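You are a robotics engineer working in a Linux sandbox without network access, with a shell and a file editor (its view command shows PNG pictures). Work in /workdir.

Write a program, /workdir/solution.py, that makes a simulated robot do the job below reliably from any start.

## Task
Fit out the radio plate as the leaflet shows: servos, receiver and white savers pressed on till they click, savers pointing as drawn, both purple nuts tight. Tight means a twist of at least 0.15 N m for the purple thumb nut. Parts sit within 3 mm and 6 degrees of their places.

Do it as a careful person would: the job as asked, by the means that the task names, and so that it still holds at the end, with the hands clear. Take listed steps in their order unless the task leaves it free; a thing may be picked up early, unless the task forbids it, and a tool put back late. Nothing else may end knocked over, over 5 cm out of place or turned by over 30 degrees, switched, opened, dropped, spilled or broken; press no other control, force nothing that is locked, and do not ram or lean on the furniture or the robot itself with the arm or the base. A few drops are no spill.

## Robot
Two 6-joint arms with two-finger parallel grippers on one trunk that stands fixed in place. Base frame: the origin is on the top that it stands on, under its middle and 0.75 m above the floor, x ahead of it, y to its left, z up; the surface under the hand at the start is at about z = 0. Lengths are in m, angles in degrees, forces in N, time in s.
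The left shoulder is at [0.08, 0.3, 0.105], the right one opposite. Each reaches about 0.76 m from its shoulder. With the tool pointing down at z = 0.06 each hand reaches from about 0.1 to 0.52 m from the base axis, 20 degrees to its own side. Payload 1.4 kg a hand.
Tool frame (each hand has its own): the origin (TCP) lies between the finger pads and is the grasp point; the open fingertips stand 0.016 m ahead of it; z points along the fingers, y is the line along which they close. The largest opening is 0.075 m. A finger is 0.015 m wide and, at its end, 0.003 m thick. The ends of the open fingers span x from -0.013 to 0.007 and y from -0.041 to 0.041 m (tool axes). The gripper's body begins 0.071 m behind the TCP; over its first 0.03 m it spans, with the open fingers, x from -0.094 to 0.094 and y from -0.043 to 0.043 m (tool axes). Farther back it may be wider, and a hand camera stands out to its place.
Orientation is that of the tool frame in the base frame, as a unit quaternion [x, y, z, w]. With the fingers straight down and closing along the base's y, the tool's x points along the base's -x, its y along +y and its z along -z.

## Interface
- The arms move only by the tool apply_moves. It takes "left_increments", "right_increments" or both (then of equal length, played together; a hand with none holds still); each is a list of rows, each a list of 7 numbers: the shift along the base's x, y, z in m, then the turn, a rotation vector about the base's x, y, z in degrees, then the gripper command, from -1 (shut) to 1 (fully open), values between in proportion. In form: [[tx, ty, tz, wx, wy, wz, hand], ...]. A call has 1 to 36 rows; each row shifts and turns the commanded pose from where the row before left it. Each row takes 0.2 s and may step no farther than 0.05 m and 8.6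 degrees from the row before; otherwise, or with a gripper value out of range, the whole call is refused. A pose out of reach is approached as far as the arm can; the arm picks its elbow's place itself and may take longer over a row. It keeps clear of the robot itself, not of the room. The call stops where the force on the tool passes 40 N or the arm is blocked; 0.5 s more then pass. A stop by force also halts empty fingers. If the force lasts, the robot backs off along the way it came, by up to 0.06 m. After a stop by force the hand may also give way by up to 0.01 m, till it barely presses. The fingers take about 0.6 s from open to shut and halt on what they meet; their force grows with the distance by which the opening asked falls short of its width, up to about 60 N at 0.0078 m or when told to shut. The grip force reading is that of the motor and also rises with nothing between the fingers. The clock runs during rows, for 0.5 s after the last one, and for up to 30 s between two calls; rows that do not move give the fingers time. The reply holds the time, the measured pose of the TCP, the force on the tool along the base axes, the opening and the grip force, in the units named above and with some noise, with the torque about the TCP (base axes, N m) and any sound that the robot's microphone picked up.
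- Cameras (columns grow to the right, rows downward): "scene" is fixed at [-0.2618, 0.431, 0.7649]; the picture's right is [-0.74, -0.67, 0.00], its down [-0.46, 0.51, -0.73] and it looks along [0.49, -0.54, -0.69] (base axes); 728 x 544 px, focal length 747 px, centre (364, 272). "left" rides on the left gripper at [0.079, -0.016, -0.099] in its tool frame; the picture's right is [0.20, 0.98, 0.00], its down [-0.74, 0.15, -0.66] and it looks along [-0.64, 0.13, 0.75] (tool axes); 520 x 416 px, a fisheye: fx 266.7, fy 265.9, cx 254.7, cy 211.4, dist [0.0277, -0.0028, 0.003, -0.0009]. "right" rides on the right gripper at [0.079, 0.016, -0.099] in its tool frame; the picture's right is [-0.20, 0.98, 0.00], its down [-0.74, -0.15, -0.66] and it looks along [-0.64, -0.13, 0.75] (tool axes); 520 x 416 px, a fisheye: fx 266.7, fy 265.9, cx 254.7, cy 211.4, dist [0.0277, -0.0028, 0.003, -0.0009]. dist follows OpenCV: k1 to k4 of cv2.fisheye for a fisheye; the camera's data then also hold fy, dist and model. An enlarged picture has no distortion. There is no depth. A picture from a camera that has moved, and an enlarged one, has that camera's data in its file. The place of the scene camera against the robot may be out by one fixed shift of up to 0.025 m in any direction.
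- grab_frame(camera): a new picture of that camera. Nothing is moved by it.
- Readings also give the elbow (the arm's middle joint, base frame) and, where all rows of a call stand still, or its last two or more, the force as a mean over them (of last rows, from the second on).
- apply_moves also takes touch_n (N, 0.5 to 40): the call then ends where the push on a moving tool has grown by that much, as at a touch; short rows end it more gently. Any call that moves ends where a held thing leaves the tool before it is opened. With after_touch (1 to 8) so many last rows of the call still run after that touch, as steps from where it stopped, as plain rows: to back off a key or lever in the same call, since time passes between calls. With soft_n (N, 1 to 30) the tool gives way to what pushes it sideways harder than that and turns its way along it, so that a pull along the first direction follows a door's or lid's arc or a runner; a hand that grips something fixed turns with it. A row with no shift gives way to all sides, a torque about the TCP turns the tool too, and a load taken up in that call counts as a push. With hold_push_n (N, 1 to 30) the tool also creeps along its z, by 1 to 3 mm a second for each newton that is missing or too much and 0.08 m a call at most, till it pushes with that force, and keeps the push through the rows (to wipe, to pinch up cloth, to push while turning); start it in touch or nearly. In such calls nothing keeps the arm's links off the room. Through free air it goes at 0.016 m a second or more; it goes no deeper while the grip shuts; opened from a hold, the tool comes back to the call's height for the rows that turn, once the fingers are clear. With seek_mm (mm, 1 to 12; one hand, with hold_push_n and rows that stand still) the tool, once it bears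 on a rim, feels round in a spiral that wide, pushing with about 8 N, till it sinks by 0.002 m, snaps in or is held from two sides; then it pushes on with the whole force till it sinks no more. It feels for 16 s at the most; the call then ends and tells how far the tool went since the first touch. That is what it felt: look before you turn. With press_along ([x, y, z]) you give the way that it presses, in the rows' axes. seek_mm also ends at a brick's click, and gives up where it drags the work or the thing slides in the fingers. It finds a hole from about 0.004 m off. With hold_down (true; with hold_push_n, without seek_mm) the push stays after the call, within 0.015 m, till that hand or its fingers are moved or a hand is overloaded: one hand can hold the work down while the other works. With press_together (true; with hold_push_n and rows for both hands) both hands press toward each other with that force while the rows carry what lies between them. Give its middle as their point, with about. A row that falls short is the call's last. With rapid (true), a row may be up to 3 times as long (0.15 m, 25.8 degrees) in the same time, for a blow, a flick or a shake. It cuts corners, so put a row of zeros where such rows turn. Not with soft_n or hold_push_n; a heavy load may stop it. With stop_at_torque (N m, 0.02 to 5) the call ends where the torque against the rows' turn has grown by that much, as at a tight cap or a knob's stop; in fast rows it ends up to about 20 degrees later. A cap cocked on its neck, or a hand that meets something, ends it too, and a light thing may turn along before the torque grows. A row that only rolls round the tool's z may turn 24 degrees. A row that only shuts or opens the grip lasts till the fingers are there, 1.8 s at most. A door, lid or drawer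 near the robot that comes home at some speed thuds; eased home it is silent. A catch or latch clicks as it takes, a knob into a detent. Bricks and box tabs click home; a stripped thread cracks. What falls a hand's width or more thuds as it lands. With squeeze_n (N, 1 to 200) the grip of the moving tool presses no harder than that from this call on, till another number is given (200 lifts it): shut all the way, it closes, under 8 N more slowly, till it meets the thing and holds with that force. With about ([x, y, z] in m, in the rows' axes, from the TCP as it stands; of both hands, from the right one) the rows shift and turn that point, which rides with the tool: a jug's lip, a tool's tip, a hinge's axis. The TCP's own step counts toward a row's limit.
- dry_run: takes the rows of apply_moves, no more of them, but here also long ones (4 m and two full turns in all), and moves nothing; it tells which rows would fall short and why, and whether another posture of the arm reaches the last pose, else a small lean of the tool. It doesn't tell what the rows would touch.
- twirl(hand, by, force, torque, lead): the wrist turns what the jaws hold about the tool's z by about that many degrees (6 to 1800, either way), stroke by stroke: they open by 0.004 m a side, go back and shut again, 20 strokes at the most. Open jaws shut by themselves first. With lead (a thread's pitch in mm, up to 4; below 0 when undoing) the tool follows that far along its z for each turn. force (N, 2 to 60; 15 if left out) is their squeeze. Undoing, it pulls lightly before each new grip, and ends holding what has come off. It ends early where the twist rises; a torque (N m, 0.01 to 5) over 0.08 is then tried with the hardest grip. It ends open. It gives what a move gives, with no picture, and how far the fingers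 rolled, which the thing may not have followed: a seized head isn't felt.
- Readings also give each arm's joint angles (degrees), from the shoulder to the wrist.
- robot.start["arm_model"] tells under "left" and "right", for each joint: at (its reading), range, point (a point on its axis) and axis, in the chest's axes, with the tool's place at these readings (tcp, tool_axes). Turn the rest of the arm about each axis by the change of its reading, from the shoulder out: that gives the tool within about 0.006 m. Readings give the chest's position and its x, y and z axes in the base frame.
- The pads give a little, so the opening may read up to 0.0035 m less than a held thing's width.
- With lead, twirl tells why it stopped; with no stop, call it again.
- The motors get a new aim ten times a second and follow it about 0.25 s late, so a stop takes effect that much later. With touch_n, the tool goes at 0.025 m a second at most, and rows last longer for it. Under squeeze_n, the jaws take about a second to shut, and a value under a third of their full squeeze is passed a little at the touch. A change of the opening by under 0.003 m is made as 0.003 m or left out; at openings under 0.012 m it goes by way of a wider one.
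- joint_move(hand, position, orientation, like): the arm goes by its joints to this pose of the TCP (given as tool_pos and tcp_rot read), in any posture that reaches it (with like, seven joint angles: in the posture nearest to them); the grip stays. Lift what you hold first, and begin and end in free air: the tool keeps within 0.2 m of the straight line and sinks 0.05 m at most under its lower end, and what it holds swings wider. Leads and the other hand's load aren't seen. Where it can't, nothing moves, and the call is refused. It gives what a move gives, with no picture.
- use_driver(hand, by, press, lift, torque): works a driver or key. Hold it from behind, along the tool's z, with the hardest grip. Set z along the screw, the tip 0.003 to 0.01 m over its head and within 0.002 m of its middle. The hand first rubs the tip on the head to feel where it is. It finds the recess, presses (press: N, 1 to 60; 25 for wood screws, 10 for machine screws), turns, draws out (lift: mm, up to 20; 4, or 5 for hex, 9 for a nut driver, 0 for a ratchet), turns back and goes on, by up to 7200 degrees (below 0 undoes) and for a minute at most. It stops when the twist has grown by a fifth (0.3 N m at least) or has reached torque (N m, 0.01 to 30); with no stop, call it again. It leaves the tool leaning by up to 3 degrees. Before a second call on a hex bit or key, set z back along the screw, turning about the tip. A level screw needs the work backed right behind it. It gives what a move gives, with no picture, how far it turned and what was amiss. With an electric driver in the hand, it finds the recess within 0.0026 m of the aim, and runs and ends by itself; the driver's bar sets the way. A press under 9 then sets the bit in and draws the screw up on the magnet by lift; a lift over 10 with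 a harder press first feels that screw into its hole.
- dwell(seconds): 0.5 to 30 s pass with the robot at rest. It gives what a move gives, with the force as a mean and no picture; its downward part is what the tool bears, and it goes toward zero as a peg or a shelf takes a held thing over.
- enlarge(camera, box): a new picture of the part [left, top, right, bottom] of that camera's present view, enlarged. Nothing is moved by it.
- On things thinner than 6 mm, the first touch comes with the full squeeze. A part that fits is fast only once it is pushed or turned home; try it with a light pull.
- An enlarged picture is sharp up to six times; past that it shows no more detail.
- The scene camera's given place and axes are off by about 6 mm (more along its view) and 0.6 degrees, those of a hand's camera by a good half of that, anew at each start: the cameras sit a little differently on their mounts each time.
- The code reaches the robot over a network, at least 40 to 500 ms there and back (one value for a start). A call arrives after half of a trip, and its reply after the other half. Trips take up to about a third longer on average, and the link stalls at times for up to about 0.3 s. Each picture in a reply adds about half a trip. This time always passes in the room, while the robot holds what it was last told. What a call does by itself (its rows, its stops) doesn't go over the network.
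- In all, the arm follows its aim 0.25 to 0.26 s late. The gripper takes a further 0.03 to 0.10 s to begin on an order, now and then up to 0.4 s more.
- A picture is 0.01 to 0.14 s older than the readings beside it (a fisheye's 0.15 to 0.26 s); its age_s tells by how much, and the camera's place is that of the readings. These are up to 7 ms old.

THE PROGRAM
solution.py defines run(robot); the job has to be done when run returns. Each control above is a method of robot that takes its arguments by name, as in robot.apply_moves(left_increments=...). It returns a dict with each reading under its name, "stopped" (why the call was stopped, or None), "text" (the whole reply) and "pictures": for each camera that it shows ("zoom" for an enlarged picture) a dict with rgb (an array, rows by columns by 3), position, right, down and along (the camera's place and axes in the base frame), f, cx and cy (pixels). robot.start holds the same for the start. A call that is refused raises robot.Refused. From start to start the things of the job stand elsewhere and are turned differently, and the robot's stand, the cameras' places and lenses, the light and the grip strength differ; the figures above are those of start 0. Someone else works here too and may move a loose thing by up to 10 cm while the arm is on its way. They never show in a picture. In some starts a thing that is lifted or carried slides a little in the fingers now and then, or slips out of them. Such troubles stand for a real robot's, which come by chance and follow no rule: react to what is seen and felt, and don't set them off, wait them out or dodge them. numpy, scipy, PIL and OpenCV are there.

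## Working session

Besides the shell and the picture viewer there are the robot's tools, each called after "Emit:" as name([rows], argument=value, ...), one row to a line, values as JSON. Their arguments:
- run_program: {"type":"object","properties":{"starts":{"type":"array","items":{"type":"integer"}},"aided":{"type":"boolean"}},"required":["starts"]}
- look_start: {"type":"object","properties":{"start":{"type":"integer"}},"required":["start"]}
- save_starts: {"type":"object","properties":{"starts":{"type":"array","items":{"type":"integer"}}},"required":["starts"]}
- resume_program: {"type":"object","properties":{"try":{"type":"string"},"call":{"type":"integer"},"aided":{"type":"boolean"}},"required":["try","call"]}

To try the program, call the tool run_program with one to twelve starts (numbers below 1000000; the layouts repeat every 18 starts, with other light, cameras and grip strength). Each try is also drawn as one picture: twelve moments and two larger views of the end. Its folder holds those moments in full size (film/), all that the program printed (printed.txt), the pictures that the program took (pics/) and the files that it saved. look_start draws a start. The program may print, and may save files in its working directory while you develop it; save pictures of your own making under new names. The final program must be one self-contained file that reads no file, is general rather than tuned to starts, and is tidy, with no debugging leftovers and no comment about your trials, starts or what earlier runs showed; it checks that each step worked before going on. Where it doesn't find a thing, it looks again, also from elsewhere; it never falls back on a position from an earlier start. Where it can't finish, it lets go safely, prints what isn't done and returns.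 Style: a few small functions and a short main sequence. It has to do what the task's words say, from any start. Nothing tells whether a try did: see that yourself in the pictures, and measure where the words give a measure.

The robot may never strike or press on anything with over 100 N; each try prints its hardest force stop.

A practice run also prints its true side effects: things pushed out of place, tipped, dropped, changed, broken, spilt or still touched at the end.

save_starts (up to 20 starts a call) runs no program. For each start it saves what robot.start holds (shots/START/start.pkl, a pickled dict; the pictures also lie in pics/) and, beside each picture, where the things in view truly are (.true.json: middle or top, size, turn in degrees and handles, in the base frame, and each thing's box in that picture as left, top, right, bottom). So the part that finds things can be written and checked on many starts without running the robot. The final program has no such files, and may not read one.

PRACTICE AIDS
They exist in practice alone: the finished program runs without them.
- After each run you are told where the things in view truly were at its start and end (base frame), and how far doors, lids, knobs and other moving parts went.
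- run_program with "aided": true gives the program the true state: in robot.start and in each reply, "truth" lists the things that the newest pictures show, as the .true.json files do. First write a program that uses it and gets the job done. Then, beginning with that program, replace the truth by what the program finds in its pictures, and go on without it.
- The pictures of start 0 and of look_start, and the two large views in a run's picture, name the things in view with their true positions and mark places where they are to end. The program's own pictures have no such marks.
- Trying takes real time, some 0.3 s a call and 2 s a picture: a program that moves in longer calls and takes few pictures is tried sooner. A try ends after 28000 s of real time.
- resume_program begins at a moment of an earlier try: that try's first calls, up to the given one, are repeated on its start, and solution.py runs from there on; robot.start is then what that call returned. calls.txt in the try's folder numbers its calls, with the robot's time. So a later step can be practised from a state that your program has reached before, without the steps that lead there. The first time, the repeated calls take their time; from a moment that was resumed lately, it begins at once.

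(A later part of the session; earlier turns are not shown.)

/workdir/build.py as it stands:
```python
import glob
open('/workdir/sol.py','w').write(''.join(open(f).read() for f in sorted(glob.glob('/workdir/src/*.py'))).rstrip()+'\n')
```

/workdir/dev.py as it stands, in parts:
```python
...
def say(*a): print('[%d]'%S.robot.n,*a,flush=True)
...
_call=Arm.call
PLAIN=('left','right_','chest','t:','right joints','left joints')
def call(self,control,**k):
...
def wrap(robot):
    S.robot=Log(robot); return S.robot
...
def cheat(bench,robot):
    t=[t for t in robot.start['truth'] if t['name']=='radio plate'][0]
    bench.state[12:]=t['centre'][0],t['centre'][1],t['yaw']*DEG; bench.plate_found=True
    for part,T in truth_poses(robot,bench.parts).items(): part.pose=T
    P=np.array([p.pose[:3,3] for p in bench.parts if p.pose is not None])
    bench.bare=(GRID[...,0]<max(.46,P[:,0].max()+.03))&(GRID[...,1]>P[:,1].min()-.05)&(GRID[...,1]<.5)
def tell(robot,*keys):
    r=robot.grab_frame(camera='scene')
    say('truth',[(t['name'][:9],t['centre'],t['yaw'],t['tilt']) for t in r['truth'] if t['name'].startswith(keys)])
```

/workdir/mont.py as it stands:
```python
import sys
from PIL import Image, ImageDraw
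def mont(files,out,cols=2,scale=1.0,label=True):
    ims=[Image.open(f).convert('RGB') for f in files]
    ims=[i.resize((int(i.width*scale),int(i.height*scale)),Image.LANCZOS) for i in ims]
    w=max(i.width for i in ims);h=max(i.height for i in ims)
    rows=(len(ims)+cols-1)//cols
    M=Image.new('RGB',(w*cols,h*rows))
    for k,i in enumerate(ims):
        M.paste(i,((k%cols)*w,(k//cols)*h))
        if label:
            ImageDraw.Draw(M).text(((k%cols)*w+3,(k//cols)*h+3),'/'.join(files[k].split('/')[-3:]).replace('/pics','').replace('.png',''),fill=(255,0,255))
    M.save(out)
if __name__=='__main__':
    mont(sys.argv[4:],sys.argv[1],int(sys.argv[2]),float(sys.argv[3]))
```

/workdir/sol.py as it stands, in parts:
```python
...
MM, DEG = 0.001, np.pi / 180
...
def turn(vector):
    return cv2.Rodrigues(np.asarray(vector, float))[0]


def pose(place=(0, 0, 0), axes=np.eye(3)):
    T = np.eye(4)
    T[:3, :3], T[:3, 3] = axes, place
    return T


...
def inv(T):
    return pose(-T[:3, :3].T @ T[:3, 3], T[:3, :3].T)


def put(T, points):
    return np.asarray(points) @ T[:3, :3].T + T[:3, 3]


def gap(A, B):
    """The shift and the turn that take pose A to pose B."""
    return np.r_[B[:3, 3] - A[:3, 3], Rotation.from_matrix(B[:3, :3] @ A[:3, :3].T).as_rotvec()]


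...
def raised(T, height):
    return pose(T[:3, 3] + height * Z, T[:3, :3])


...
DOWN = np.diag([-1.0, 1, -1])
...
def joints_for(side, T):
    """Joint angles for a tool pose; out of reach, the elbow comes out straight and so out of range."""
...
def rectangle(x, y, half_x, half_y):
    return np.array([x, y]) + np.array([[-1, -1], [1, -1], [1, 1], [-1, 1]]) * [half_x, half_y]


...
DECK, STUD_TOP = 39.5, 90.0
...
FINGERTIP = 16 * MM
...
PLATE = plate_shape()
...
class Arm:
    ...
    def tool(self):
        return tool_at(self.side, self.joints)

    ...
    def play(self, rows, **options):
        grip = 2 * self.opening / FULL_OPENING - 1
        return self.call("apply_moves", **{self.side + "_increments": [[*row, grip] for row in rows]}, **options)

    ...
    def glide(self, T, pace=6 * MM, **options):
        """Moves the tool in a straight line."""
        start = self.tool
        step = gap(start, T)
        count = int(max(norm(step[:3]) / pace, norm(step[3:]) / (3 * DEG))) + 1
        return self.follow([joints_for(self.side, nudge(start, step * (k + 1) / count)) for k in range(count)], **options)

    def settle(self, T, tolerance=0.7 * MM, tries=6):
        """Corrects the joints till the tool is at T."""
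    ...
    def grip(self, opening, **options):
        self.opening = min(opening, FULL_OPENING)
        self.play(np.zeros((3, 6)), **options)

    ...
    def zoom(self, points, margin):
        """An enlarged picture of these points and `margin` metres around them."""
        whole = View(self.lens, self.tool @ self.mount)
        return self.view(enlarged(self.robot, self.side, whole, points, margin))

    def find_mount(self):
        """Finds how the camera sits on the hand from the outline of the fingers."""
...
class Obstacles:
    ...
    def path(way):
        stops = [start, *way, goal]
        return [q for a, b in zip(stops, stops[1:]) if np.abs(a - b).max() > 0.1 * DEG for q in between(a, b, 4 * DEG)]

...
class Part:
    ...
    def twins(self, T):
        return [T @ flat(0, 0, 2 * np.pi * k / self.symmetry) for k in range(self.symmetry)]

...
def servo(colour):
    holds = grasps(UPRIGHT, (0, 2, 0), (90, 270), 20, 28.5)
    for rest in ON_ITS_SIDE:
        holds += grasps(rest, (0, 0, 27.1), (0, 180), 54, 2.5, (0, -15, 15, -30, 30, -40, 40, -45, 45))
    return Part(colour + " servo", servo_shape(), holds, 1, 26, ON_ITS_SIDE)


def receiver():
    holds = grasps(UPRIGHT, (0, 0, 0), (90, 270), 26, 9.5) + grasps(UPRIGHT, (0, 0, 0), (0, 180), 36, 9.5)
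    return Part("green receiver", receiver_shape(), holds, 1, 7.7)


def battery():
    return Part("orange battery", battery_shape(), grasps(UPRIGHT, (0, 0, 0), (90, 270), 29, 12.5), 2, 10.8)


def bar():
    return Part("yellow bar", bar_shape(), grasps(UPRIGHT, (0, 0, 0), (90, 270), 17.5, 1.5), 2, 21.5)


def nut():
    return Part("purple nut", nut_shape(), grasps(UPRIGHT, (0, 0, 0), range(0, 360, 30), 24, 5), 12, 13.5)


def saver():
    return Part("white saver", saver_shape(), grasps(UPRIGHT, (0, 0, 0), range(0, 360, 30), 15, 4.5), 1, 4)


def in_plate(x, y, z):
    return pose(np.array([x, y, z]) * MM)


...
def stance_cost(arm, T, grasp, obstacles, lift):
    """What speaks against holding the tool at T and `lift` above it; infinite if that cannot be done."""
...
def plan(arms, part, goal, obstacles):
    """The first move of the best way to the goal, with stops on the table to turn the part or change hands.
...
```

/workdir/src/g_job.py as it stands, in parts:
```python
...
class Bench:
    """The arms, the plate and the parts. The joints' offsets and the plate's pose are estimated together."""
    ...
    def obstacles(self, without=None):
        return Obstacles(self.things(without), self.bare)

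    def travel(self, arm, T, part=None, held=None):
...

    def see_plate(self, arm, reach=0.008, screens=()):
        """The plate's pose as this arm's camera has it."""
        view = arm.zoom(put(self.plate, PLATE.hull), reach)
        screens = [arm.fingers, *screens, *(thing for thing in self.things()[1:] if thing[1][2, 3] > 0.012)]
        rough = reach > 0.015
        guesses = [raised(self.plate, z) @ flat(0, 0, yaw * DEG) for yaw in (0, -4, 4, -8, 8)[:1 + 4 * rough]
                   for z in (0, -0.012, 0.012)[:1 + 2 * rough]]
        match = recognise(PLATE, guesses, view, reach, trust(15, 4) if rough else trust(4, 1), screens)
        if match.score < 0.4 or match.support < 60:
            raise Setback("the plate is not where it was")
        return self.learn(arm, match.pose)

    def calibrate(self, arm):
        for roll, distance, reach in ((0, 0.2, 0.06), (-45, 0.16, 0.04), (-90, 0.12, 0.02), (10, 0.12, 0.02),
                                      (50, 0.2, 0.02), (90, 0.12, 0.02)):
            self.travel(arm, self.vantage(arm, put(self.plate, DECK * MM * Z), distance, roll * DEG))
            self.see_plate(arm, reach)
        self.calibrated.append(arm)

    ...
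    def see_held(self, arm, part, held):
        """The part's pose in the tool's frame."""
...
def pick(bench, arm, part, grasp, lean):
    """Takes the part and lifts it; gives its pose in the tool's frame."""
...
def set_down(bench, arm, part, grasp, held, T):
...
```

Emit:
run_program(starts=[12], aided=true)

```text
start 12: the program ran to its end; ended at 286 s after 166 calls; force stops 3, the hardest at 41 N; side effects: none; picture: runs/016_start12/film.png
truly, at the start (base frame, m): radio plate middle [0.187, -0.089, 0.045], turned -114.0 degrees; orange battery pack middle [0.329, -0.06, 0.015], turned 92.0 degrees; yellow battery bar middle [0.343, -0.348, 0.004], turned -99.0 degrees; blue servo middle [0.325, -0.135, 0.01], turned 28.0 degrees; white servo saver middle [0.42, -0.322, 0.006], turned 78.0 degrees; red servo middle [0.32, 0.078, 0.01], turned 41.0 degrees; white servo saver middle [0.182, 0.067, 0.006], turned -138.0 degrees; green receiver middle [0.36, -0.235, 0.009], turned 0.0 degrees; purple thumb nut middle [0.338, 0.006, 0.008], turned 51.0 degrees; purple thumb nut middle [0.489, -0.354, 0.008], turned 131.0 degrees; intake trumpet middle [0.409, 0.273, 0.021], turned -90.0 degrees; intake trumpet middle [0.405, 0.325, 0.021], turned -90.0 degrees; intake trumpet middle [0.405, 0.221, 0.021], turned -90.0 degrees; brass thumb nut middle [0.47, 0.31, 0.008], turned -90.0 degrees; cylinder head middle [0.324, 0.25, 0.017], turned -90.0 degrees; brass thumb nut middle [0.47, 0.245, 0.008], turned -90.0 degrees
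truly, at the end (base frame, m): radio plate middle [0.187, -0.089, 0.045], turned -114.0 degrees; orange battery pack middle [0.16, -0.149, 0.058], turned -114.0 degrees; yellow battery bar middle [0.343, -0.348, 0.004], turned -99.0 degrees; blue servo middle [0.221, -0.023, 0.053], turned -114.0 degrees; white servo saver middle [0.42, -0.322, 0.006], turned 78.0 degrees; red servo middle [0.32, 0.078, 0.01], turned 41.0 degrees; white servo saver middle [0.182, 0.067, 0.006], turned -138.0 degrees; green receiver middle [0.181, -0.102, 0.053], turned -115.0 degrees; purple thumb nut middle [0.338, 0.006, 0.008], turned 51.0 degrees; purple thumb nut middle [0.489, -0.354, 0.008], turned 131.0 degrees; intake trumpet middle [0.409, 0.273, 0.021], turned -90.0 degrees; intake trumpet middle [0.405, 0.325, 0.021], turned -90.0 degrees; intake trumpet middle [0.405, 0.221, 0.021], turned -90.0 degrees; brass thumb nut middle [0.47, 0.31, 0.008], turned -90.0 degrees; cylinder head middle [0.324, 0.25, 0.017], turned -90.0 degrees; brass thumb nut middle [0.47, 0.245, 0.008], turned -90.0 degrees
141]   >> apply_moves stops so far: 2, the hardest at 41 N
[142]   >> apply_moves stops so far: 2, the hardest at 41 N
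[143]   >> apply_moves stops so far: 2, the hardest at 41 N
[144]   >> apply_moves stops so far: 2, the hardest at 41 N
[145]   >> apply_moves stops so far: 2, the hardest at 41 N
[146]   >> apply_moves stops so far: 2, the hardest at 41 N
[146] settled [-1.1  0.8 19.7 -0.2  0.1  0.3]
[147] see_held score 0.64/144 [ 0.6  0.4 -0.6 -0.2  1.8  0.3] 0.9s
[148] see_plate score 0.69/394 (array([-1.5,  0.4,  0.4,  0.2, -0.2,  0.1]), array([ 195.7,  -89.3, -113.7]), array([ 0.2, -0.1,  0.5, -2.1,  1.7,  3. ])) 0.9s
[148] off [ 0.4 -0.5 20.5 -1.1 -1.4 -0.3]
[149]   >> apply_moves stops so far: 2, the hardest at 41 N
[150]   >> apply_moves stops so far: 2, the hardest at 41 N
[151]   >> apply_moves stops so far: 2, the hardest at 41 N
[152]   >> apply_moves stops so far: 2, the hardest at 41 N
[153]   >> apply_moves stops so far: 2, the hardest at 41 N
[154]   >> apply_moves stops so far: 2, the hardest at 41 N
[155]   >> apply_moves stops so far: 2, the hardest at 41 N
[155] settled [-1.2 -0.4  5.5  0.1 -0.1 -0. ]
[156]   >> apply_moves stops so far: 2, the hardest at 41 N
[156] 1.0 [-2.  -1.5  7.3 -0.2  0.  -0.1] [-1.7, 0.8, -3.9]
[157]   >> apply_moves stops so far: 2, the hardest at 41 N
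[157] 4.0 [ 0.5  2.2 10.1  0.6  0.1  0.1] [-2.0, -1.4, -2.4]
[158]   >> apply_moves stops so far: 2, the hardest at 41 N
[158] 7.0 [-0.3  1.3  3.1  0.5 -0.6  0.3] [-0.4, 2.6, 11.5]
[159]   >> apply_moves stops so far: 2, the hardest at 41 N
[159] 10.0 [-0.1  0.9  2.8  0.6 -0.3  0.2] [-3.0, 0.3, 13.5]
[160]   >> apply_moves stops so far: 2, the hardest at 41 N
[160] 13.0 [-0.1  0.7  1.8  0.3 -0.3  0.1] [-2.5, 2.2, 20.1]
[161]   >> apply_moves stops so far: 2, the hardest at 41 N
[161] 16.0 [-0.4  0.   0.4 -0.1 -0.2  0.1] [-6.6, 1.3, 24.9]
[162]   >> apply_moves stops so far: 2, the hardest at 41 N
[162] 19.0 [-1.2 -0.8 -0.9 -0.2 -0.1  0.1] [-5.3, 2.6, 34.6]
[163]   >> apply_moves stops so far: 3, the hardest at 41 N | stopped in row 5 (right hand): the force on the tool passed its limit at 41 N (the readings are from after the stop); the commanded pose is now the measured one
[163] 22.0 [-0.1  1.2  3.4  0.9 -0.3  0.1] [-0.3, 0.7, 5.7]
[164]   >> apply_moves stops so far: 3, the hardest at 41 N
[165]   >> apply_moves stops so far: 3, the hardest at 41 N
[166] truth [('radio pla', [0.187, -0.089, 0.045], -114.0, 0), ('orange ba', [0.16, -0.149, 0.058], -114.0, 0)]
```

```bash
cd /workdir && sed -i "s/PLAIN=('left',/PLAIN=('stops so far','left',/" dev.py && grep -v 'N$' runs/016_start12/printed.txt | sed 's/array//g' | cut -c1-200 | head -90; python3 mont.py tmp/a.png 6 0.62 runs/016_start12/ov/*.jpg
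```

```text
[6] find_mount score 0.67/723 [-2.1 -0.1  8.1 -0.1 -0.   0.2] 4.0s
[8] see_plate score 0.68/612 (([-0.1, -0.1,  0. , -0. ,  0. ,  0. ]), ([ 196.8,  -90. , -111.5]), ([-0.4, -0.6,  0.9, -2. ,  0.9,  0.4])) 1.4s
[10] see_plate score 0.73/561 (([-0.5, -0.6, -0.7, -0. , -0. , -0.1]), ([ 197.8,  -88. , -113.6]), ([ 0.1,  0.4,  0.2, -2.1,  1.6,  2.6])) 1.0s
[12] see_plate score 0.73/586 (([-0.8,  0.6,  0.6,  0.1,  0.2,  0.2]), ([ 197.5,  -88.6, -113.6]), ([-0. ,  0.2,  0.4, -2.1,  1.6,  2.7])) 1.2s
[14] see_plate score 0.71/602 (([-1.3, -0. , -0.5,  0.2,  0.5, -0.2]), ([ 197.3,  -89.2, -113.8]), ([ 0.1,  0. ,  0.4, -2.1,  1.7,  2.8])) 1.2s
[16] see_plate score 0.63/578 (([ 0.9, -0.3,  0.7, -0.1,  0.1, -0.1]), ([ 197.4,  -89. , -113.7]), ([ 0.1,  0. ,  0.5, -2.1,  1.7,  2.8])) 1.0s
[18] see_plate score 0.77/625 (([-2.5, -0.7, -1.2,  0.1,  0.6, -0.1]), ([ 197.2,  -89.3, -113.7]), ([ 0.1, -0.1,  0.5, -2.1,  1.7,  2.8])) 1.1s
[18] blue servo plan -45 0.0 [ 300. -160.    0.] 0.7s
[21] see_loose score 0.65/421 [ 8.1  0.7 -3.1  0.   0.  -1.2] 1.5s
[27] see_held score 0.58/412 [-0.7 -0.1  2.4 -0.7  2.6 -0.8] 1.3s
[27] width 0.0529
[30] see_held score 0.63/410 [ 0.4  0.1 -0.2 -0.1  0.7 -0.1] 1.0s
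[35] truth [('blue serv', [0.297, -0.161, 0.022], -60.0, 0)]
[35] blue servo plan 0 0.0 None 0.0s
[37] see_loose score 0.73/446 [ 6.1 -1.8 -4.8  0.   0.   1. ] 1.2s
[43] see_held score 0.63/305 [-0.5 -0.2 -0.7 -0.  -0.4 -0.4] 1.1s
[43] width 0.0189
[45] see_held score 0.60/304 [ 0.1  0.1 -0.3 -0.2 -0.6  0.1] 1.4s
[46] see_plate score 0.58/524 (([-1.9, -1.2,  0.4, -0.1,  0.1,  0.3]), ([ 196.2,  -88.9, -113.3]), ([ 0.3, -0.1,  0.5, -2.1,  1.6,  2.6])) 1.3s
[46] off [ 2.   1.2 39.3  0.  -0.8 -0.3]
[53] settled [-0.5  0.5 36.1  0.1 -0.1  0.1]
[54] see_held score 0.62/306 [-0.1 -0.2  0.2  0.2  0.  -0. ] 1.1s
[55] see_plate score 0.58/529 (([-1.5, -1. ,  0.4,  0. ,  0.1,  0.2]), ([ 195.8,  -88.7, -113.2]), ([ 0.3, -0. ,  0.5, -2.1,  1.6,  2.6])) 1.0s
[55] off [-0.7  0.3 35.7 -0.3  0.1  0.2]
[62] settled [ 0.1 -0.1 28.6 -0.   0.  -0.1]
[63] 1.0 [ 0.1 -0.3 26.2 -0.  -0.1  0. ] [0.8, 2.3, 1.1]
[64] 4.0 [-0.4 -0.2 25.3  0.1  0.2 -0.1] [2.2, 2.0, 5.7]
[65] 7.0 [-1.1  0.3 24.9  0.1  0.2  0.2] [2.5, 0.6, 10.4]
[66] 10.0 [-1.2  0.4 24.5  0.9 -0.  -0.1] [3.7, -0.5, 15.7]
[67] 13.0 [-1.3  0.7 24.3  1.3 -0.5 -0.1] [2.5, -2.3, 18.6]
[68] 16.0 [-1.3  0.3 21.2  1.   0.  -0.2] [2.4, -3.6, 25.8]
[69] 19.0 [ 1.6 -2.7 12.9  0.1 -0.  -0.2] [7.1, -6.7, 30.4]
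[70] 22.0 [ 2.3 -2.8 11.4  0.1 -0.1  0. ] [6.2, -7.6, 33.3]
[71] 25.0 [ 6.8 -5.   1.3 -1.1 -1.3  0.3] [7.4, -6.8, 36.4]
[72]   >> apply_moves stops so far: 1, the hardest at 41 N | stopped in row 5 (right hand): the force on the tool passed its limit at 41 N (the readings are from after the stop); the commanded pose is
[72] 28.0 [ 9.6 -3.1  7.7  0.1 -2.   0. ] [0.1, -0.1, 3.1]
[73] 31.0 [ 8.5 -2.8  7.5  0.1 -1.8  0.1] [4.1, -2.1, 15.0]
[74] 34.0 [ 7.3 -2.9  6.2  0.2 -1.8  0.1] [7.1, -4.9, 24.1]
[75] 37.0 [ 5.4 -4.3  2.  -0.2 -1.4  0.1] [8.8, -6.2, 32.0]
[78] truth [('radio pla', [0.187, -0.089, 0.045], -114.0, 0), ('blue serv', [0.221, -0.023, 0.053], -114.0, 31)]
[78] green receiver plan 0 0.0 None 0.1s
[81] see_loose score 0.56/282 [ 7.8 -0.4 -3.9  0.   0.   1.1] 0.8s
[95] see_held score 0.48/210 [-1.9 -0.2 -1.4 -1.  -0.6 -0.2] 1.0s
[95] width 0.0251
[98] see_held score 0.52/208 [ 1.1  0.2 -1.2  0.4  2.4  0.3] 0.9s
[99] see_plate score 0.62/428 (([-2.8,  0.3,  0.3,  0.2,  0.4,  0.1]), ([ 196.2,  -88.9, -113.5]), ([ 0.2, -0. ,  0.4, -2.2,  1.7,  2.8])) 0.9s
[99] off [-2.3 -3.2 14.3 -0.8  3.   0. ]
[106] settled [-0.4  0.1 17.1 -0.1 -0.1  0.2]
[107] see_held score 0.52/209 [ 0.1  0.  -0.2  0.1  0.1  0.1] 0.9s
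[108] see_plate score 0.65/440 (([-1.9, -1. , -0. , -0.1,  0.3, -0. ]), ([ 196.1,  -88.9, -113.5]), ([ 0.2, -0. ,  0.4, -2.2,  1.7,  2.9])) 1.0s
[108] off [-0.9  1.3 17.7  0.1  0.1  0.2]
[113] settled [ 0.2  0.1 10.  -0.2  0.   0. ]
[114] 1.0 [-0.9 -1.   7.3  0.1 -0.1  0.1] [2.6, 3.2, 3.9]
[115] 4.0 [-1.1 -0.9  6.9  0.2  0.2  0. ] [1.1, -1.1, 10.0]
[116] 7.0 [-1.7 -0.4  6.7  0.   0.1  0.2] [2.2, -2.0, 16.6]
[117] 10.0 [-1.4 -0.4  6.4  0.2  0.4  0. ] [2.5, -2.6, 24.1]
[118] 13.0 [-3.1 -1.9  2.  -0.2  1.   0. ] [3.6, -3.3, 31.3]
[119] 16.0 [-3.1 -1.6  1.6  0.1  0.6  0. ] [4.4, -4.4, 38.5]
[120]   >> apply_moves stops so far: 2, the hardest at 41 N | stopped in row 3 (right hand): the force on the tool passed its limit at 41 N (the readings are from after the stop); the commanded pose i
[120] 19.0 [-1.4 -0.4  6.4  1.   0.1  0.1] [1.0, 0.1, 4.5]
[123] truth [('radio pla', [0.187, -0.089, 0.045], -114.0, 0), ('green rec', [0.181, -0.102, 0.053], -115.0, 0)]
[123] orange battery plan 0 0.0 None 0.0s
[125] see_loose score 0.65/183 [ 9.8 -0.3 -3.8  0.   0.  -0.2] 0.8s
[135] see_held score 0.51/143 [-1.2 -0.5 -1.3 -0.8  0.1 -0.5] 0.9s
[135] width 0.0284
[138] see_held score 0.59/127 [ 0.9  0.3 -2.5  0.4 -1.2 -0.1] 1.0s
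[139] see_plate score 0.63/375 (([-0.8,  0.7,  0. ,  0.2, -0.1, -0.1]), ([ 195.9,  -89. , -113.6]), ([ 0.2, -0. ,  0.4, -2.2,  1.7,  3. ])) 1.0s
[139] off [-3.6 -3.7 18.8  0.8  1.2  0.9]
[146] settled [-1.1  0.8 19.7 -0.2  0.1  0.3]
[147] see_held score 0.64/144 [ 0.6  0.4 -0.6 -0.2  1.8  0.3] 0.9s
[148] see_plate score 0.69/394 (([-1.5,  0.4,  0.4,  0.2, -0.2,  0.1]), ([ 195.7,  -89.3, -113.7]), ([ 0.2, -0.1,  0.5, -2.1,  1.7,  3. ])) 0.9s
[148] off [ 0.4 -0.5 20.5 -1.1 -1.4 -0.3]
[155] settled [-1.2 -0.4  5.5  0.1 -0.1 -0. ]
[156] 1.0 [-2.  -1.5  7.3 -0.2  0.  -0.1] [-1.7, 0.8, -3.9]
[157] 4.0 [ 0.5  2.2 10.1  0.6  0.1  0.1] [-2.0, -1.4, -2.4]
[158] 7.0 [-0.3  1.3  3.1  0.5 -0.6  0.3] [-0.4, 2.6, 11.5]
[159] 10.0 [-0.1  0.9  2.8  0.6 -0.3  0.2] [-3.0, 0.3, 13.5]
[160] 13.0 [-0.1  0.7  1.8  0.3 -0.3  0.1] [-2.5, 2.2, 20.1]
[161] 16.0 [-0.4  0.   0.4 -0.1 -0.2  0.1] [-6.6, 1.3, 24.9]
[162] 19.0 [-1.2 -0.8 -0.9 -0.2 -0.1  0.1] [-5.3, 2.6, 34.6]
[163]   >> apply_moves stops so far: 3, the hardest at 41 N | stopped in row 5 (right hand): the force on the tool passed its limit at 41 N (the readings are from after the stop); the commanded pose i
[163] 22.0 [-0.1  1.2  3.4  0.9 -0.3  0.1] [-0.3, 0.7, 5.7]
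[166] truth [('radio pla', [0.187, -0.089, 0.045], -114.0, 0), ('orange ba', [0.16, -0.149, 0.058], -114.0, 0)]
```

View /workdir/tmp/a.png

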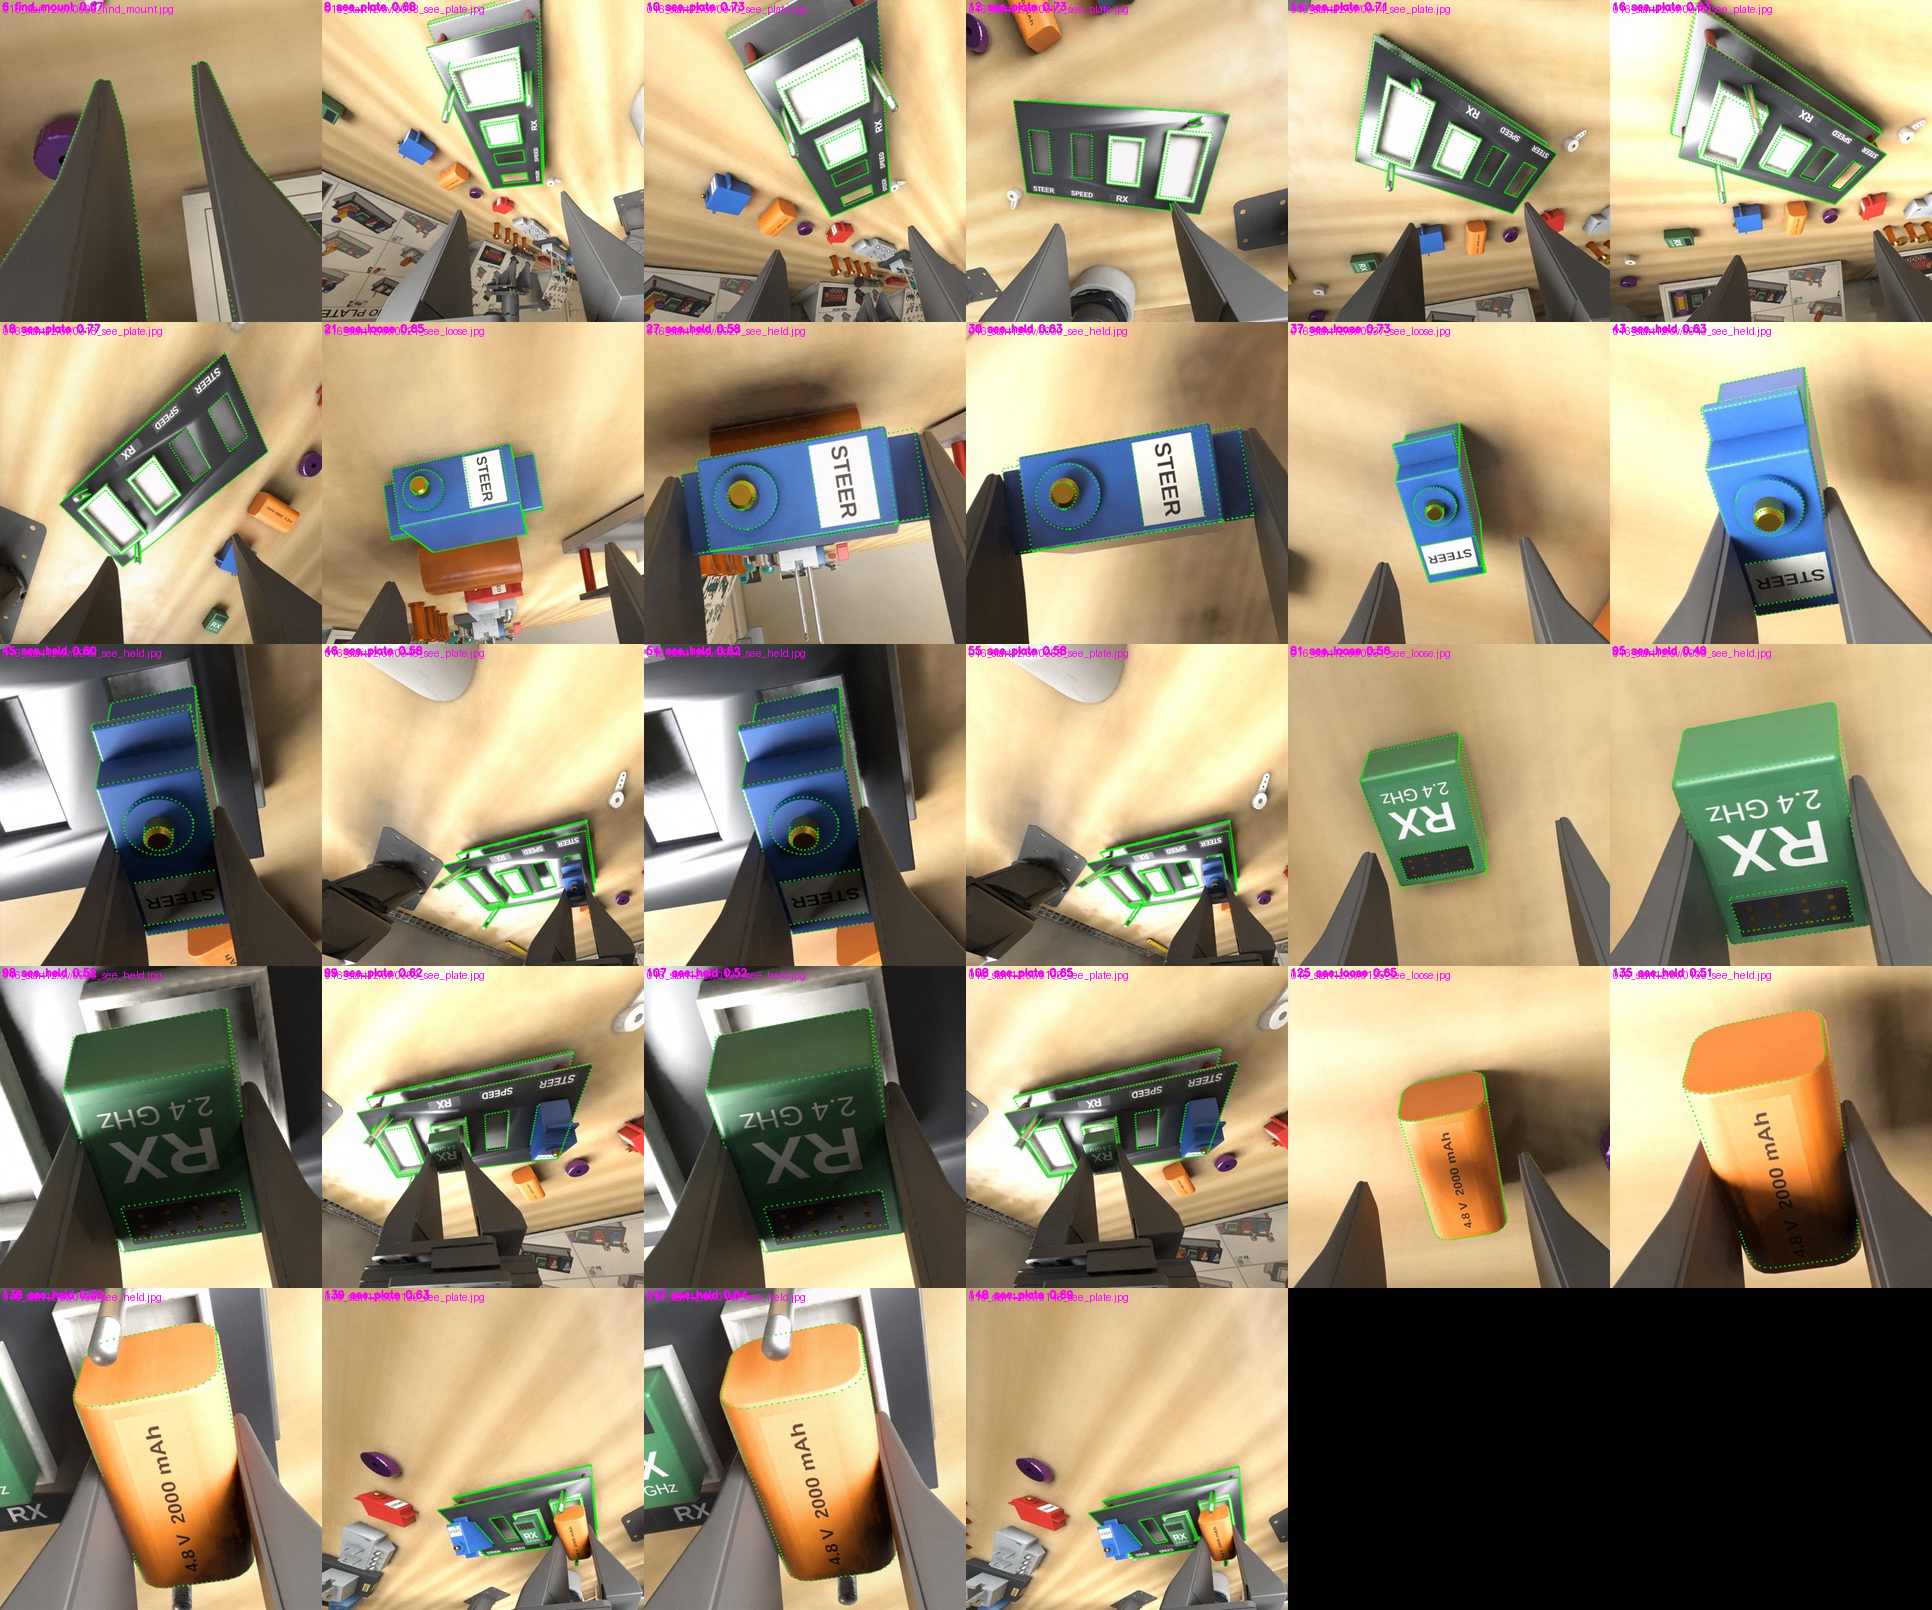

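```bash
cd /workdir
python3 - <<'E'
s=open('/workdir/src/g_job.py').read()
s=s.replace('''    def see_plate(self, arm, reach=0.008, screens=()):
        """The plate's pose as this arm's camera has it."""
        view = arm.zoom(put(self.plate, PLATE.hull), reach)
''','''    def see_plate(self, arm, reach=0.008, screens=(), near=None):
        """The plate's pose as this arm's camera has it; `near` is the place on it that matters."""
        deck = np.c_[rectangle(0, 0, 96, 44), np.full(4, DECK)] * MM
        if near is not None:
            deck[:, 0] = deck[:, 0].clip(*np.clip(near[0, 3], -0.04, 0.04) + [-0.056, 0.056])
        view = arm.zoom(put(self.plate, deck), reach)
''')
open('/workdir/src/g_job.py','w').write(s)
E
python3 build.py; cat > solution.py <<'E'
import sys; sys.path.insert(0,'/workdir')
from dev import *
def run(robot):
    robot=wrap(robot)
    parts=[servo('blue'),servo('red'),receiver(),battery(),bar(),nut(),nut(),saver(),saver()]
    bench=Bench(robot,parts); cheat(bench,robot); arm=bench.arms[0]
    arm.find_mount(); bench.calibrate(arm); arm.grip(0)
    for tag,x,y,z in (('table',-52,62,0),('deck',-52,0,39.5),('rx',14,0,41),('bat',66,0,41)):
        P=min((in_plate(x,y,z)@pose((0,0,0),turn(a*DEG*Z)@DOWN)@pose((MM,0,-FINGERTIP)) for a in((0,180) if tag=='table' else (90,270))),key=lambda P:abs(joints_for('right',bench.plate@P)[5]))
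        bench.travel(arm,raised(bench.plate@P,.025 if z else .06)); plate=bench.see_plate(arm,near=P)
        arm.glide(raised(plate@P,.012)); arm.settle(raised(plate@P,.012))
        arm.glide(raised(plate@P,-.012),1.5*MM,touch_n=5); plate=bench.see_plate(arm,near=P)
        say('PROBE',tag,put(inv(plate)@arm.tool,FINGERTIP*Z)/MM,arm.reply['right_contact_force']); arm.glide(raised(arm.tool,.025 if z else .06))
    for part,place in ((parts[0],in_plate(-74,0,13.5)),(parts[2],in_plate(14,0,39.5)),(parts[3],in_plate(66,0,39.5))):
        for k in range(4):
            _,grasp,lean,stop=plan([arm],part,bench.plate@place,bench.obstacles(part))
            held=pick(bench,arm,part,grasp,lean)
            if stop is None: break
            set_down(bench,arm,part,grasp,held,stop)
        goal=min(part.twins(place),key=lambda P:stance_cost(arm,bench.plate@P@inv(held),grasp,bench.obstacles(part),.02))
        bench.travel(arm,raised(bench.plate@goal,part.entry+.012)@inv(held),part,held)
        def look(tag):
            h=bench.see_held(arm,part,held); plate=bench.see_plate(arm,screens=[(part.shape,arm.tool@h)],near=goal)
            say('OFF',part.name,tag,gap(goal,inv(plate)@arm.tool@h)/U,arm.reply['right_contact_force']); return h,plate
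        held,plate=look('hover')
        T=raised(plate@goal,part.entry+.003)@inv(held); arm.glide(T,3*MM); arm.settle(T,.5*MM)
        held,plate=look('low')
        arm.play(np.zeros((30,6)),hold_push_n=20,seek_mm=3); arm.aim=arm.read_pose
        held,plate=look('sought')
        arm.play(np.zeros((15,6)),hold_push_n=30); arm.aim=arm.read_pose
        held,plate=look('pushed')
        arm.grip(grasp.width+.008); arm.glide(raised(arm.tool,.04)); part.place=goal; tell(robot,part.name[:4],'radio')
E
```

```text
(no output)
```

Emit:
run_program(starts=[12,2], aided=true)

```text
start 12: the program crashed; ended at 306 s after 160 calls; force stops 1, the hardest at 40 N; side effects: radio battery is still touched; picture: runs/017_start12/film.png
truly, at the start (base frame, m): radio plate middle [0.187, -0.089, 0.045], turned -114.0 degrees; orange battery pack middle [0.329, -0.06, 0.015], turned 92.0 degrees; yellow battery bar middle [0.343, -0.348, 0.004], turned -99.0 degrees; blue servo middle [0.325, -0.135, 0.01], turned 28.0 degrees; white servo saver middle [0.42, -0.322, 0.006], turned 78.0 degrees; red servo middle [0.32, 0.078, 0.01], turned 41.0 degrees; white servo saver middle [0.182, 0.067, 0.006], turned -138.0 degrees; green receiver middle [0.36, -0.235, 0.009], turned 0.0 degrees; purple thumb nut middle [0.338, 0.006, 0.008], turned 51.0 degrees; purple thumb nut middle [0.489, -0.354, 0.008], turned 131.0 degrees; intake trumpet middle [0.409, 0.273, 0.021], turned -90.0 degrees; intake trumpet middle [0.405, 0.325, 0.021], turned -90.0 degrees; intake trumpet middle [0.405, 0.221, 0.021], turned -90.0 degrees; brass thumb nut middle [0.47, 0.31, 0.008], turned -90.0 degrees; cylinder head middle [0.324, 0.25, 0.017], turned -90.0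 degrees; brass thumb nut middle [0.47, 0.245, 0.008], turned -90.0 degrees
truly, at the end (base frame, m): radio plate middle [0.187, -0.089, 0.045], turned -114.0 degrees; orange battery pack middle [0.329, -0.057, 0.015], turned 93.0 degrees; yellow battery bar middle [0.343, -0.348, 0.004], turned -99.0 degrees; blue servo middle [0.217, -0.021, 0.038], turned -114.0 degrees; white servo saver middle [0.42, -0.322, 0.006], turned 78.0 degrees; red servo middle [0.32, 0.078, 0.01], turned 41.0 degrees; white servo saver middle [0.182, 0.067, 0.006], turned -138.0 degrees; green receiver middle [0.226, -0.065, 0.051], turned -121.0 degrees; purple thumb nut middle [0.338, 0.006, 0.008], turned 51.0 degrees; purple thumb nut middle [0.489, -0.354, 0.008], turned 131.0 degrees; intake trumpet middle [0.409, 0.273, 0.021], turned -90.0 degrees; intake trumpet middle [0.405, 0.325, 0.021], turned -90.0 degrees; intake trumpet middle [0.405, 0.221, 0.021], turned -90.0 degrees; brass thumb nut middle [0.47, 0.31, 0.008], turned -90.0 degrees; cylinder head middle [0.324, 0.25, 0.017], turned -90.0 degrees; brass thumb nut middle [0.47, 0.245, 0.008], turned -90.0 degrees
loose score 0.64/264 [ 7.9 -5.1 -4.9  0.   0.  -0.1] 1.6s
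[122] see_held score 0.62/218 [ 0.2 -0.3  0.7 -0.4 -0.7 -0.9] 0.9s
[125] see_held score 0.64/217 [ 0.4 -0.  -0.5  0.2  0.5  0.2] 1.1s
[126] see_plate score 0.64/330 (array([-2.9, -0.6, -0.6,  0. ,  0.8,  0.1]), array([ 196.7,  -90.1, -113.7]), array([ 0. , -0.1,  0.4, -2.1,  1.9,  2.9])) 1.1s
[126] OFF green receiver hover [-28.3  30.2  10.8   8.8   7.8  -0.6] [0.9, -1.6, 22.9]
[134] see_held score 0.56/214 [ 0.5  0.7 -2.4 -0.9 -4.9  0.5] 1.0s
[135] see_plate score 0.64/334 (array([-2.1, -0.9, -1.5, -0.2,  0.9, -0.1]), array([ 196.6,  -90. , -113.6]), array([ 0.1, -0.1,  0.4, -2.1,  1.9,  2.9])) 1.0s
[135] OFF green receiver low [-28.9  30.7  10.8   3.9   7.9  -0.6] [-0.3, -3.9, 17.5]
[136]   >> apply_moves stopped in row 1 (right hand): the force on the tool passed its limit at 40 N (the readings are from after the stop); the commanded pose is now the measured one
[137] see_held score 0.66/216 [-1.9  0.   1.8 -1.7 -1.7 -1. ] 1.0s
[138] see_plate score 0.66/347 (array([ 0.4,  0.7,  1.4,  0.4,  0.3, -0.2]), array([ 197.2,  -90.4, -113.8]), array([-0.1, -0.1,  0.4, -2.1,  1.9,  2.9])) 1.0s
[138] OFF green receiver sought [-30.1  22.1   2.2   0.2   5.7   0.6] [-1.4, 0.5, 3.9]
[140] see_held score 0.66/216 [ 0.   0.1 -0.  -0.2 -0.1 -0.1] 1.1s
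[141] see_plate score 0.66/368 (array([-0.5, -0.9, -3.3, -0.4,  0.6, -0.3]), array([ 196.9,  -90. , -113.7]), array([ 0.1, -0.1,  0.3, -2.1,  2. ,  2.9])) 1.0s
[141] OFF green receiver pushed [-30.3  22.1   2.4   0.3   6.5   0.7] [-9.6, -2.8, 29.3]
[144] truth [('radio pla', [0.187, -0.089, 0.045], -114.0, 0), ('green rec', [0.217, -0.079, 0.051], -116.0, 0)]
[146] see_loose score 0.68/183 [11.4 -1.3 -3.   0.   0.  -0.1] 0.9s
[160] see_held score 0.36/145  0.9s
Traceback (most recent call last):
  File "solution.py", line 17, in run
    held=pick(bench,arm,part,grasp,lean)
  File "/workdir/sol.py", line 938, in pick
    return bench.see_held(arm, part, inv(grasp.pose))
           ~~~~~~~~~~~~~~^^^^^^^^^^^^^^^^^^^^^^^^^^^^
  File "/workdir/dev.py", line 28, in g
    out=f(*a,**k); return out
  File "/workdir/sol.py", line 919, in see_held
    raise Setback("it is not in the fingers as it should be")
sol.Setback: it is not in the fingers as it should be

start 2: the program crashed; ended at 257 s after 126 calls; force stops 1, the hardest at 40 N; side effects: radio receiver is still touched; picture: runs/017_start2/film.png
truly, at the start (base frame, m): radio plate middle [0.182, -0.162, 0.045], turned -76.0 degrees; orange battery pack middle [0.378, -0.229, 0.015], turned -73.0 degrees; yellow battery bar middle [0.241, -0.343, 0.004], turned -85.0 degrees; blue servo middle [0.311, -0.136, 0.01], turned -110.0 degrees; white servo saver middle [0.385, -0.089, 0.006], turned -155.0 degrees; red servo middle [0.211, 0.065, 0.01], turned -171.0 degrees; white servo saver middle [0.079, 0.107, 0.006], turned -26.0 degrees; green receiver middle [0.384, -0.156, 0.009], turned 124.0 degrees; purple thumb nut middle [0.37, -0.017, 0.008], turned 63.0 degrees; purple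 thumb nut middle [0.358, -0.295, 0.008], turned -151.0 degrees; brass thumb nut middle [0.37, 0.31, 0.008], turned -90.0 degrees; brass thumb nut middle [0.37, 0.245, 0.008], turned -90.0 degrees; intake trumpet middle [0.309, 0.273, 0.021], turned -90.0 degrees; intake trumpet middle [0.305, 0.325, 0.021], turned -90.0 degrees; intake trumpet middle [0.305, 0.221, 0.021], turned -90.0 degrees; intake trumpet middle [0.309, 0.169, 0.021], turned -90.0 degrees
truly, at the end (base frame, m): radio plate middle [0.182, -0.162, 0.045], turned -76.0 degrees; orange battery pack middle [0.378, -0.229, 0.015], turned -73.0 degrees; yellow battery bar middle [0.241, -0.343, 0.004], turned -85.0 degrees; blue servo middle [0.168, -0.089, 0.053], turned -76.0 degrees; white servo saver middle [0.397, -0.084, 0.006], turned -140.0 degrees; red servo middle [0.211, 0.065, 0.01], turned -171.0 degrees; white servo saver middle [0.079, 0.107, 0.006], turned -26.0 degrees; green receiver middle [0.389, -0.153, 0.018], turned 124.0 degrees; purple thumb nut middle [0.37, -0.017, 0.008], turned 63.0 degrees; purple thumb nut middle [0.358, -0.295, 0.008], turned -151.0 degrees; brass thumb nut middle [0.37, 0.31, 0.008], turned -90.0 degrees; brass thumb nut middle [0.37, 0.245, 0.008], turned -90.0 degrees; intake trumpet middle [0.309, 0.273, 0.021], turned -90.0 degrees; intake trumpet middle [0.305, 0.325, 0.021], turned -90.0 degrees; intake trumpet middle [0.305, 0.221, 0.021], turned -90.0 degrees; radio plate leaflet middle [0.539, -0.115, 0.133], turned -90.0 degrees
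   0.   0.9] 1.0s
[89] see_held score 0.66/298 [-1.3  0.2  0.3 -0.8 -0.2  0.1] 1.1s
[91] see_held score 0.65/297 [ 0.2  0.1 -0.5 -0.1 -0.5  0. ] 1.1s
[92] see_plate score 0.62/409 (array([-0.6,  1.6,  0.4,  0.6, -0.3,  0.1]), array([ 192.6, -167.8,  -75.4]), array([-0.2, -0.4,  0.6, -2.6,  0.4, -6.7])) 1.2s
[92] OFF blue servo hover [ 2.2  4.9 37.1  0.3 -1.3 -0.6] [2.8, 1.9, 0.0]
[100] see_held score 0.68/298 [ 0.8 -0.1 -0.4  0.1  1.  -0. ] 1.5s
[101] see_plate score 0.64/414 (array([-1.1,  1.1,  0.4,  0.6, -0.2,  0.1]), array([ 192.5, -167.8,  -75.3]), array([-0.2, -0.4,  0.5, -2.5,  0.4, -6.7])) 1.7s
[101] OFF blue servo low [ 0.7 -1.1 28.3 -1.  -0.4 -0.1] [1.8, 3.2, -0.1]
[102]   >> apply_moves the right tool went since the first touch: [0.0003, 0.0005, -0.0005]
[103] see_held score 0.69/298 [-0.6 -0.1  0.2  0.1 -0.6 -0.1] 2.5s
[104] see_plate score 0.63/406 (array([ 0.3,  1.2, -0.3,  0.4, -0.3, -0.2]), array([ 192.6, -168. ,  -75.4]), array([-0.2, -0.4,  0.5, -2.5,  0.4, -6.7])) 2.1s
[104] OFF blue servo sought [ 1.2 -2.4 25.3 -1.1  0.3  1.7] [1.1, 0.3, 10.0]
[106] see_held score 0.68/303 [ 1.4 -0.5 -0.3  0.7  2.5 -0.3] 2.1s
[107] see_plate score 0.64/410 (array([-1.2,  0.3, -2.5,  0. , -0.1,  0. ]), array([ 192.3, -168. ,  -75.3]), array([-0.2, -0.4,  0.6, -2.5,  0.4, -6.8])) 1.9s
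[107] OFF blue servo pushed [ 1.  -2.4 24.5 -3.   1.   1.6] [2.8, 0.6, 30.8]
[108]   >> apply_moves stopped in row 2 (right hand): the force on the tool passed its limit at 40 N (the readings are from after the stop); the commanded pose is now the measured one
[110] truth [('radio pla', [0.182, -0.162, 0.045], -76.0, 0), ('blue serv', [0.167, -0.09, 0.053], -75.0, 31)]
[112] see_loose score 0.51/260 [ 9.2 -7.1 -1.1  0.   0.   0.1] 1.4s
[126] see_held score 0.27/218  1.1s
Traceback (most recent call last):
  File "solution.py", line 17, in run
    held=pick(bench,arm,part,grasp,lean)
  File "/workdir/sol.py", line 938, in pick
    return bench.see_held(arm, part, inv(grasp.pose))
           ~~~~~~~~~~~~~~^^^^^^^^^^^^^^^^^^^^^^^^^^^^
  File "/workdir/dev.py", line 28, in g
    out=f(*a,**k); return out
  File "/workdir/sol.py", line 919, in see_held
    raise Setback("it is not in the fingers as it should be")
sol.Setback: it is not in the fingers as it should be
```

```bash
cd /workdir; for d in runs/017_*; do echo $d; grep -E 'PROBE|OFF|>>|truth|Error|Setback' $d/printed.txt | cut -c1-330; done
```

```text
runs/017_start12
[29]   >> apply_moves stopped in row 15 (right hand): the force on the tool changed by as much as was asked; the commanded pose now lies on the row's line, as far along as the tool got
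[30] PROBE table [-48.7  63.4   0.3] [-0.6, -0.1, 0.3]
[38]   >> apply_moves stopped in row 12 (right hand): the force on the tool changed by as much as was asked; the commanded pose now lies on the row's line, as far along as the tool got
[39] PROBE deck [-50.9  -1.1  40.8] [-0.4, -1.3, -0.5]
[46]   >> apply_moves stopped in row 10 (right hand): the force on the tool changed by as much as was asked; the commanded pose now lies on the row's line, as far along as the tool got
[47] PROBE rx [12.9 -0.6 41.8] [-1.0, 1.1, 0.1]
[58]   >> apply_moves stopped in row 5 (right hand): the force on the tool changed by as much as was asked; the commanded pose now lies on the row's line, as far along as the tool got
[59] PROBE bat [68.8 -3.8 55. ] [0.0, -1.0, 0.2]
[88] OFF blue servo hover [-1.1  2.  39.2  0.7 -0.1 -0. ] [-0.1, -0.9, 1.0]
[97] OFF blue servo low [ 2.2 -1.7 28.  -0.2 -0.6  0.1] [1.4, 1.7, -1.0]
[98]   >> apply_moves the right tool went since the first touch: [0.0001, 0.0001, -0.0001]
[100] OFF blue servo sought [-0.1  2.5 -1.3  0.6  1.4  0.5] [-0.2, -2.7, 9.5]
[101]   >> apply_moves heard: snap
[103] OFF blue servo pushed [-0.2  3.6 -2.7  1.   2.2  0.4] [2.0, -2.9, 31.0]
[106] truth [('radio pla', [0.187, -0.089, 0.045], -114.0, 0), ('blue serv', [0.217, -0.021, 0.038], -114.0, 0)]
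[126] OFF green receiver hover [-28.3  30.2  10.8   8.8   7.8  -0.6] [0.9, -1.6, 22.9]
[135] OFF green receiver low [-28.9  30.7  10.8   3.9   7.9  -0.6] [-0.3, -3.9, 17.5]
[136]   >> apply_moves stopped in row 1 (right hand): the force on the tool passed its limit at 40 N (the readings are from after the stop); the commanded pose is now the measured one
[138] OFF green receiver sought [-30.1  22.1   2.2   0.2   5.7   0.6] [-1.4, 0.5, 3.9]
[141] OFF green receiver pushed [-30.3  22.1   2.4   0.3   6.5   0.7] [-9.6, -2.8, 29.3]
[144] truth [('radio pla', [0.187, -0.089, 0.045], -114.0, 0), ('green rec', [0.217, -0.079, 0.051], -116.0, 0)]
    raise Setback("it is not in the fingers as it should be")
sol.Setback: it is not in the fingers as it should be
runs/017_start2
[24]   >> apply_moves stopped in row 14 (right hand): the force on the tool changed by as much as was asked; the commanded pose now lies on the row's line, as far along as the tool got
[25] PROBE table [-50.3  61.8  -0.7] [-0.7, -0.2, 1.1]
[36]   >> apply_moves stopped in row 11 (right hand): the force on the tool changed by as much as was asked; the commanded pose now lies on the row's line, as far along as the tool got
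[37] PROBE deck [-50.1  -1.2  40.7] [-0.7, -1.7, 0.8]
[44]   >> apply_moves stopped in row 11 (right hand): the force on the tool changed by as much as was asked; the commanded pose now lies on the row's line, as far along as the tool got
[45] PROBE rx [15.3 -2.6 41.8] [-1.6, -0.2, 1.9]
[56]   >> apply_moves stopped in row 5 (right hand): the force on the tool changed by as much as was asked; the commanded pose now lies on the row's line, as far along as the tool got
[57] PROBE bat [67.5 -4.8 54.2] [-0.6, -1.1, 0.3]
[92] OFF blue servo hover [ 2.2  4.9 37.1  0.3 -1.3 -0.6] [2.8, 1.9, 0.0]
[101] OFF blue servo low [ 0.7 -1.1 28.3 -1.  -0.4 -0.1] [1.8, 3.2, -0.1]
[102]   >> apply_moves the right tool went since the first touch: [0.0003, 0.0005, -0.0005]
[104] OFF blue servo sought [ 1.2 -2.4 25.3 -1.1  0.3  1.7] [1.1, 0.3, 10.0]
[107] OFF blue servo pushed [ 1.  -2.4 24.5 -3.   1.   1.6] [2.8, 0.6, 30.8]
[108]   >> apply_moves stopped in row 2 (right hand): the force on the tool passed its limit at 40 N (the readings are from after the stop); the commanded pose is now the measured one
[110] truth [('radio pla', [0.182, -0.162, 0.045], -76.0, 0), ('blue serv', [0.167, -0.09, 0.053], -75.0, 31)]
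    raise Setback("it is not in the fingers as it should be")
sol.Setback: it is not in the fingers as it should be
```

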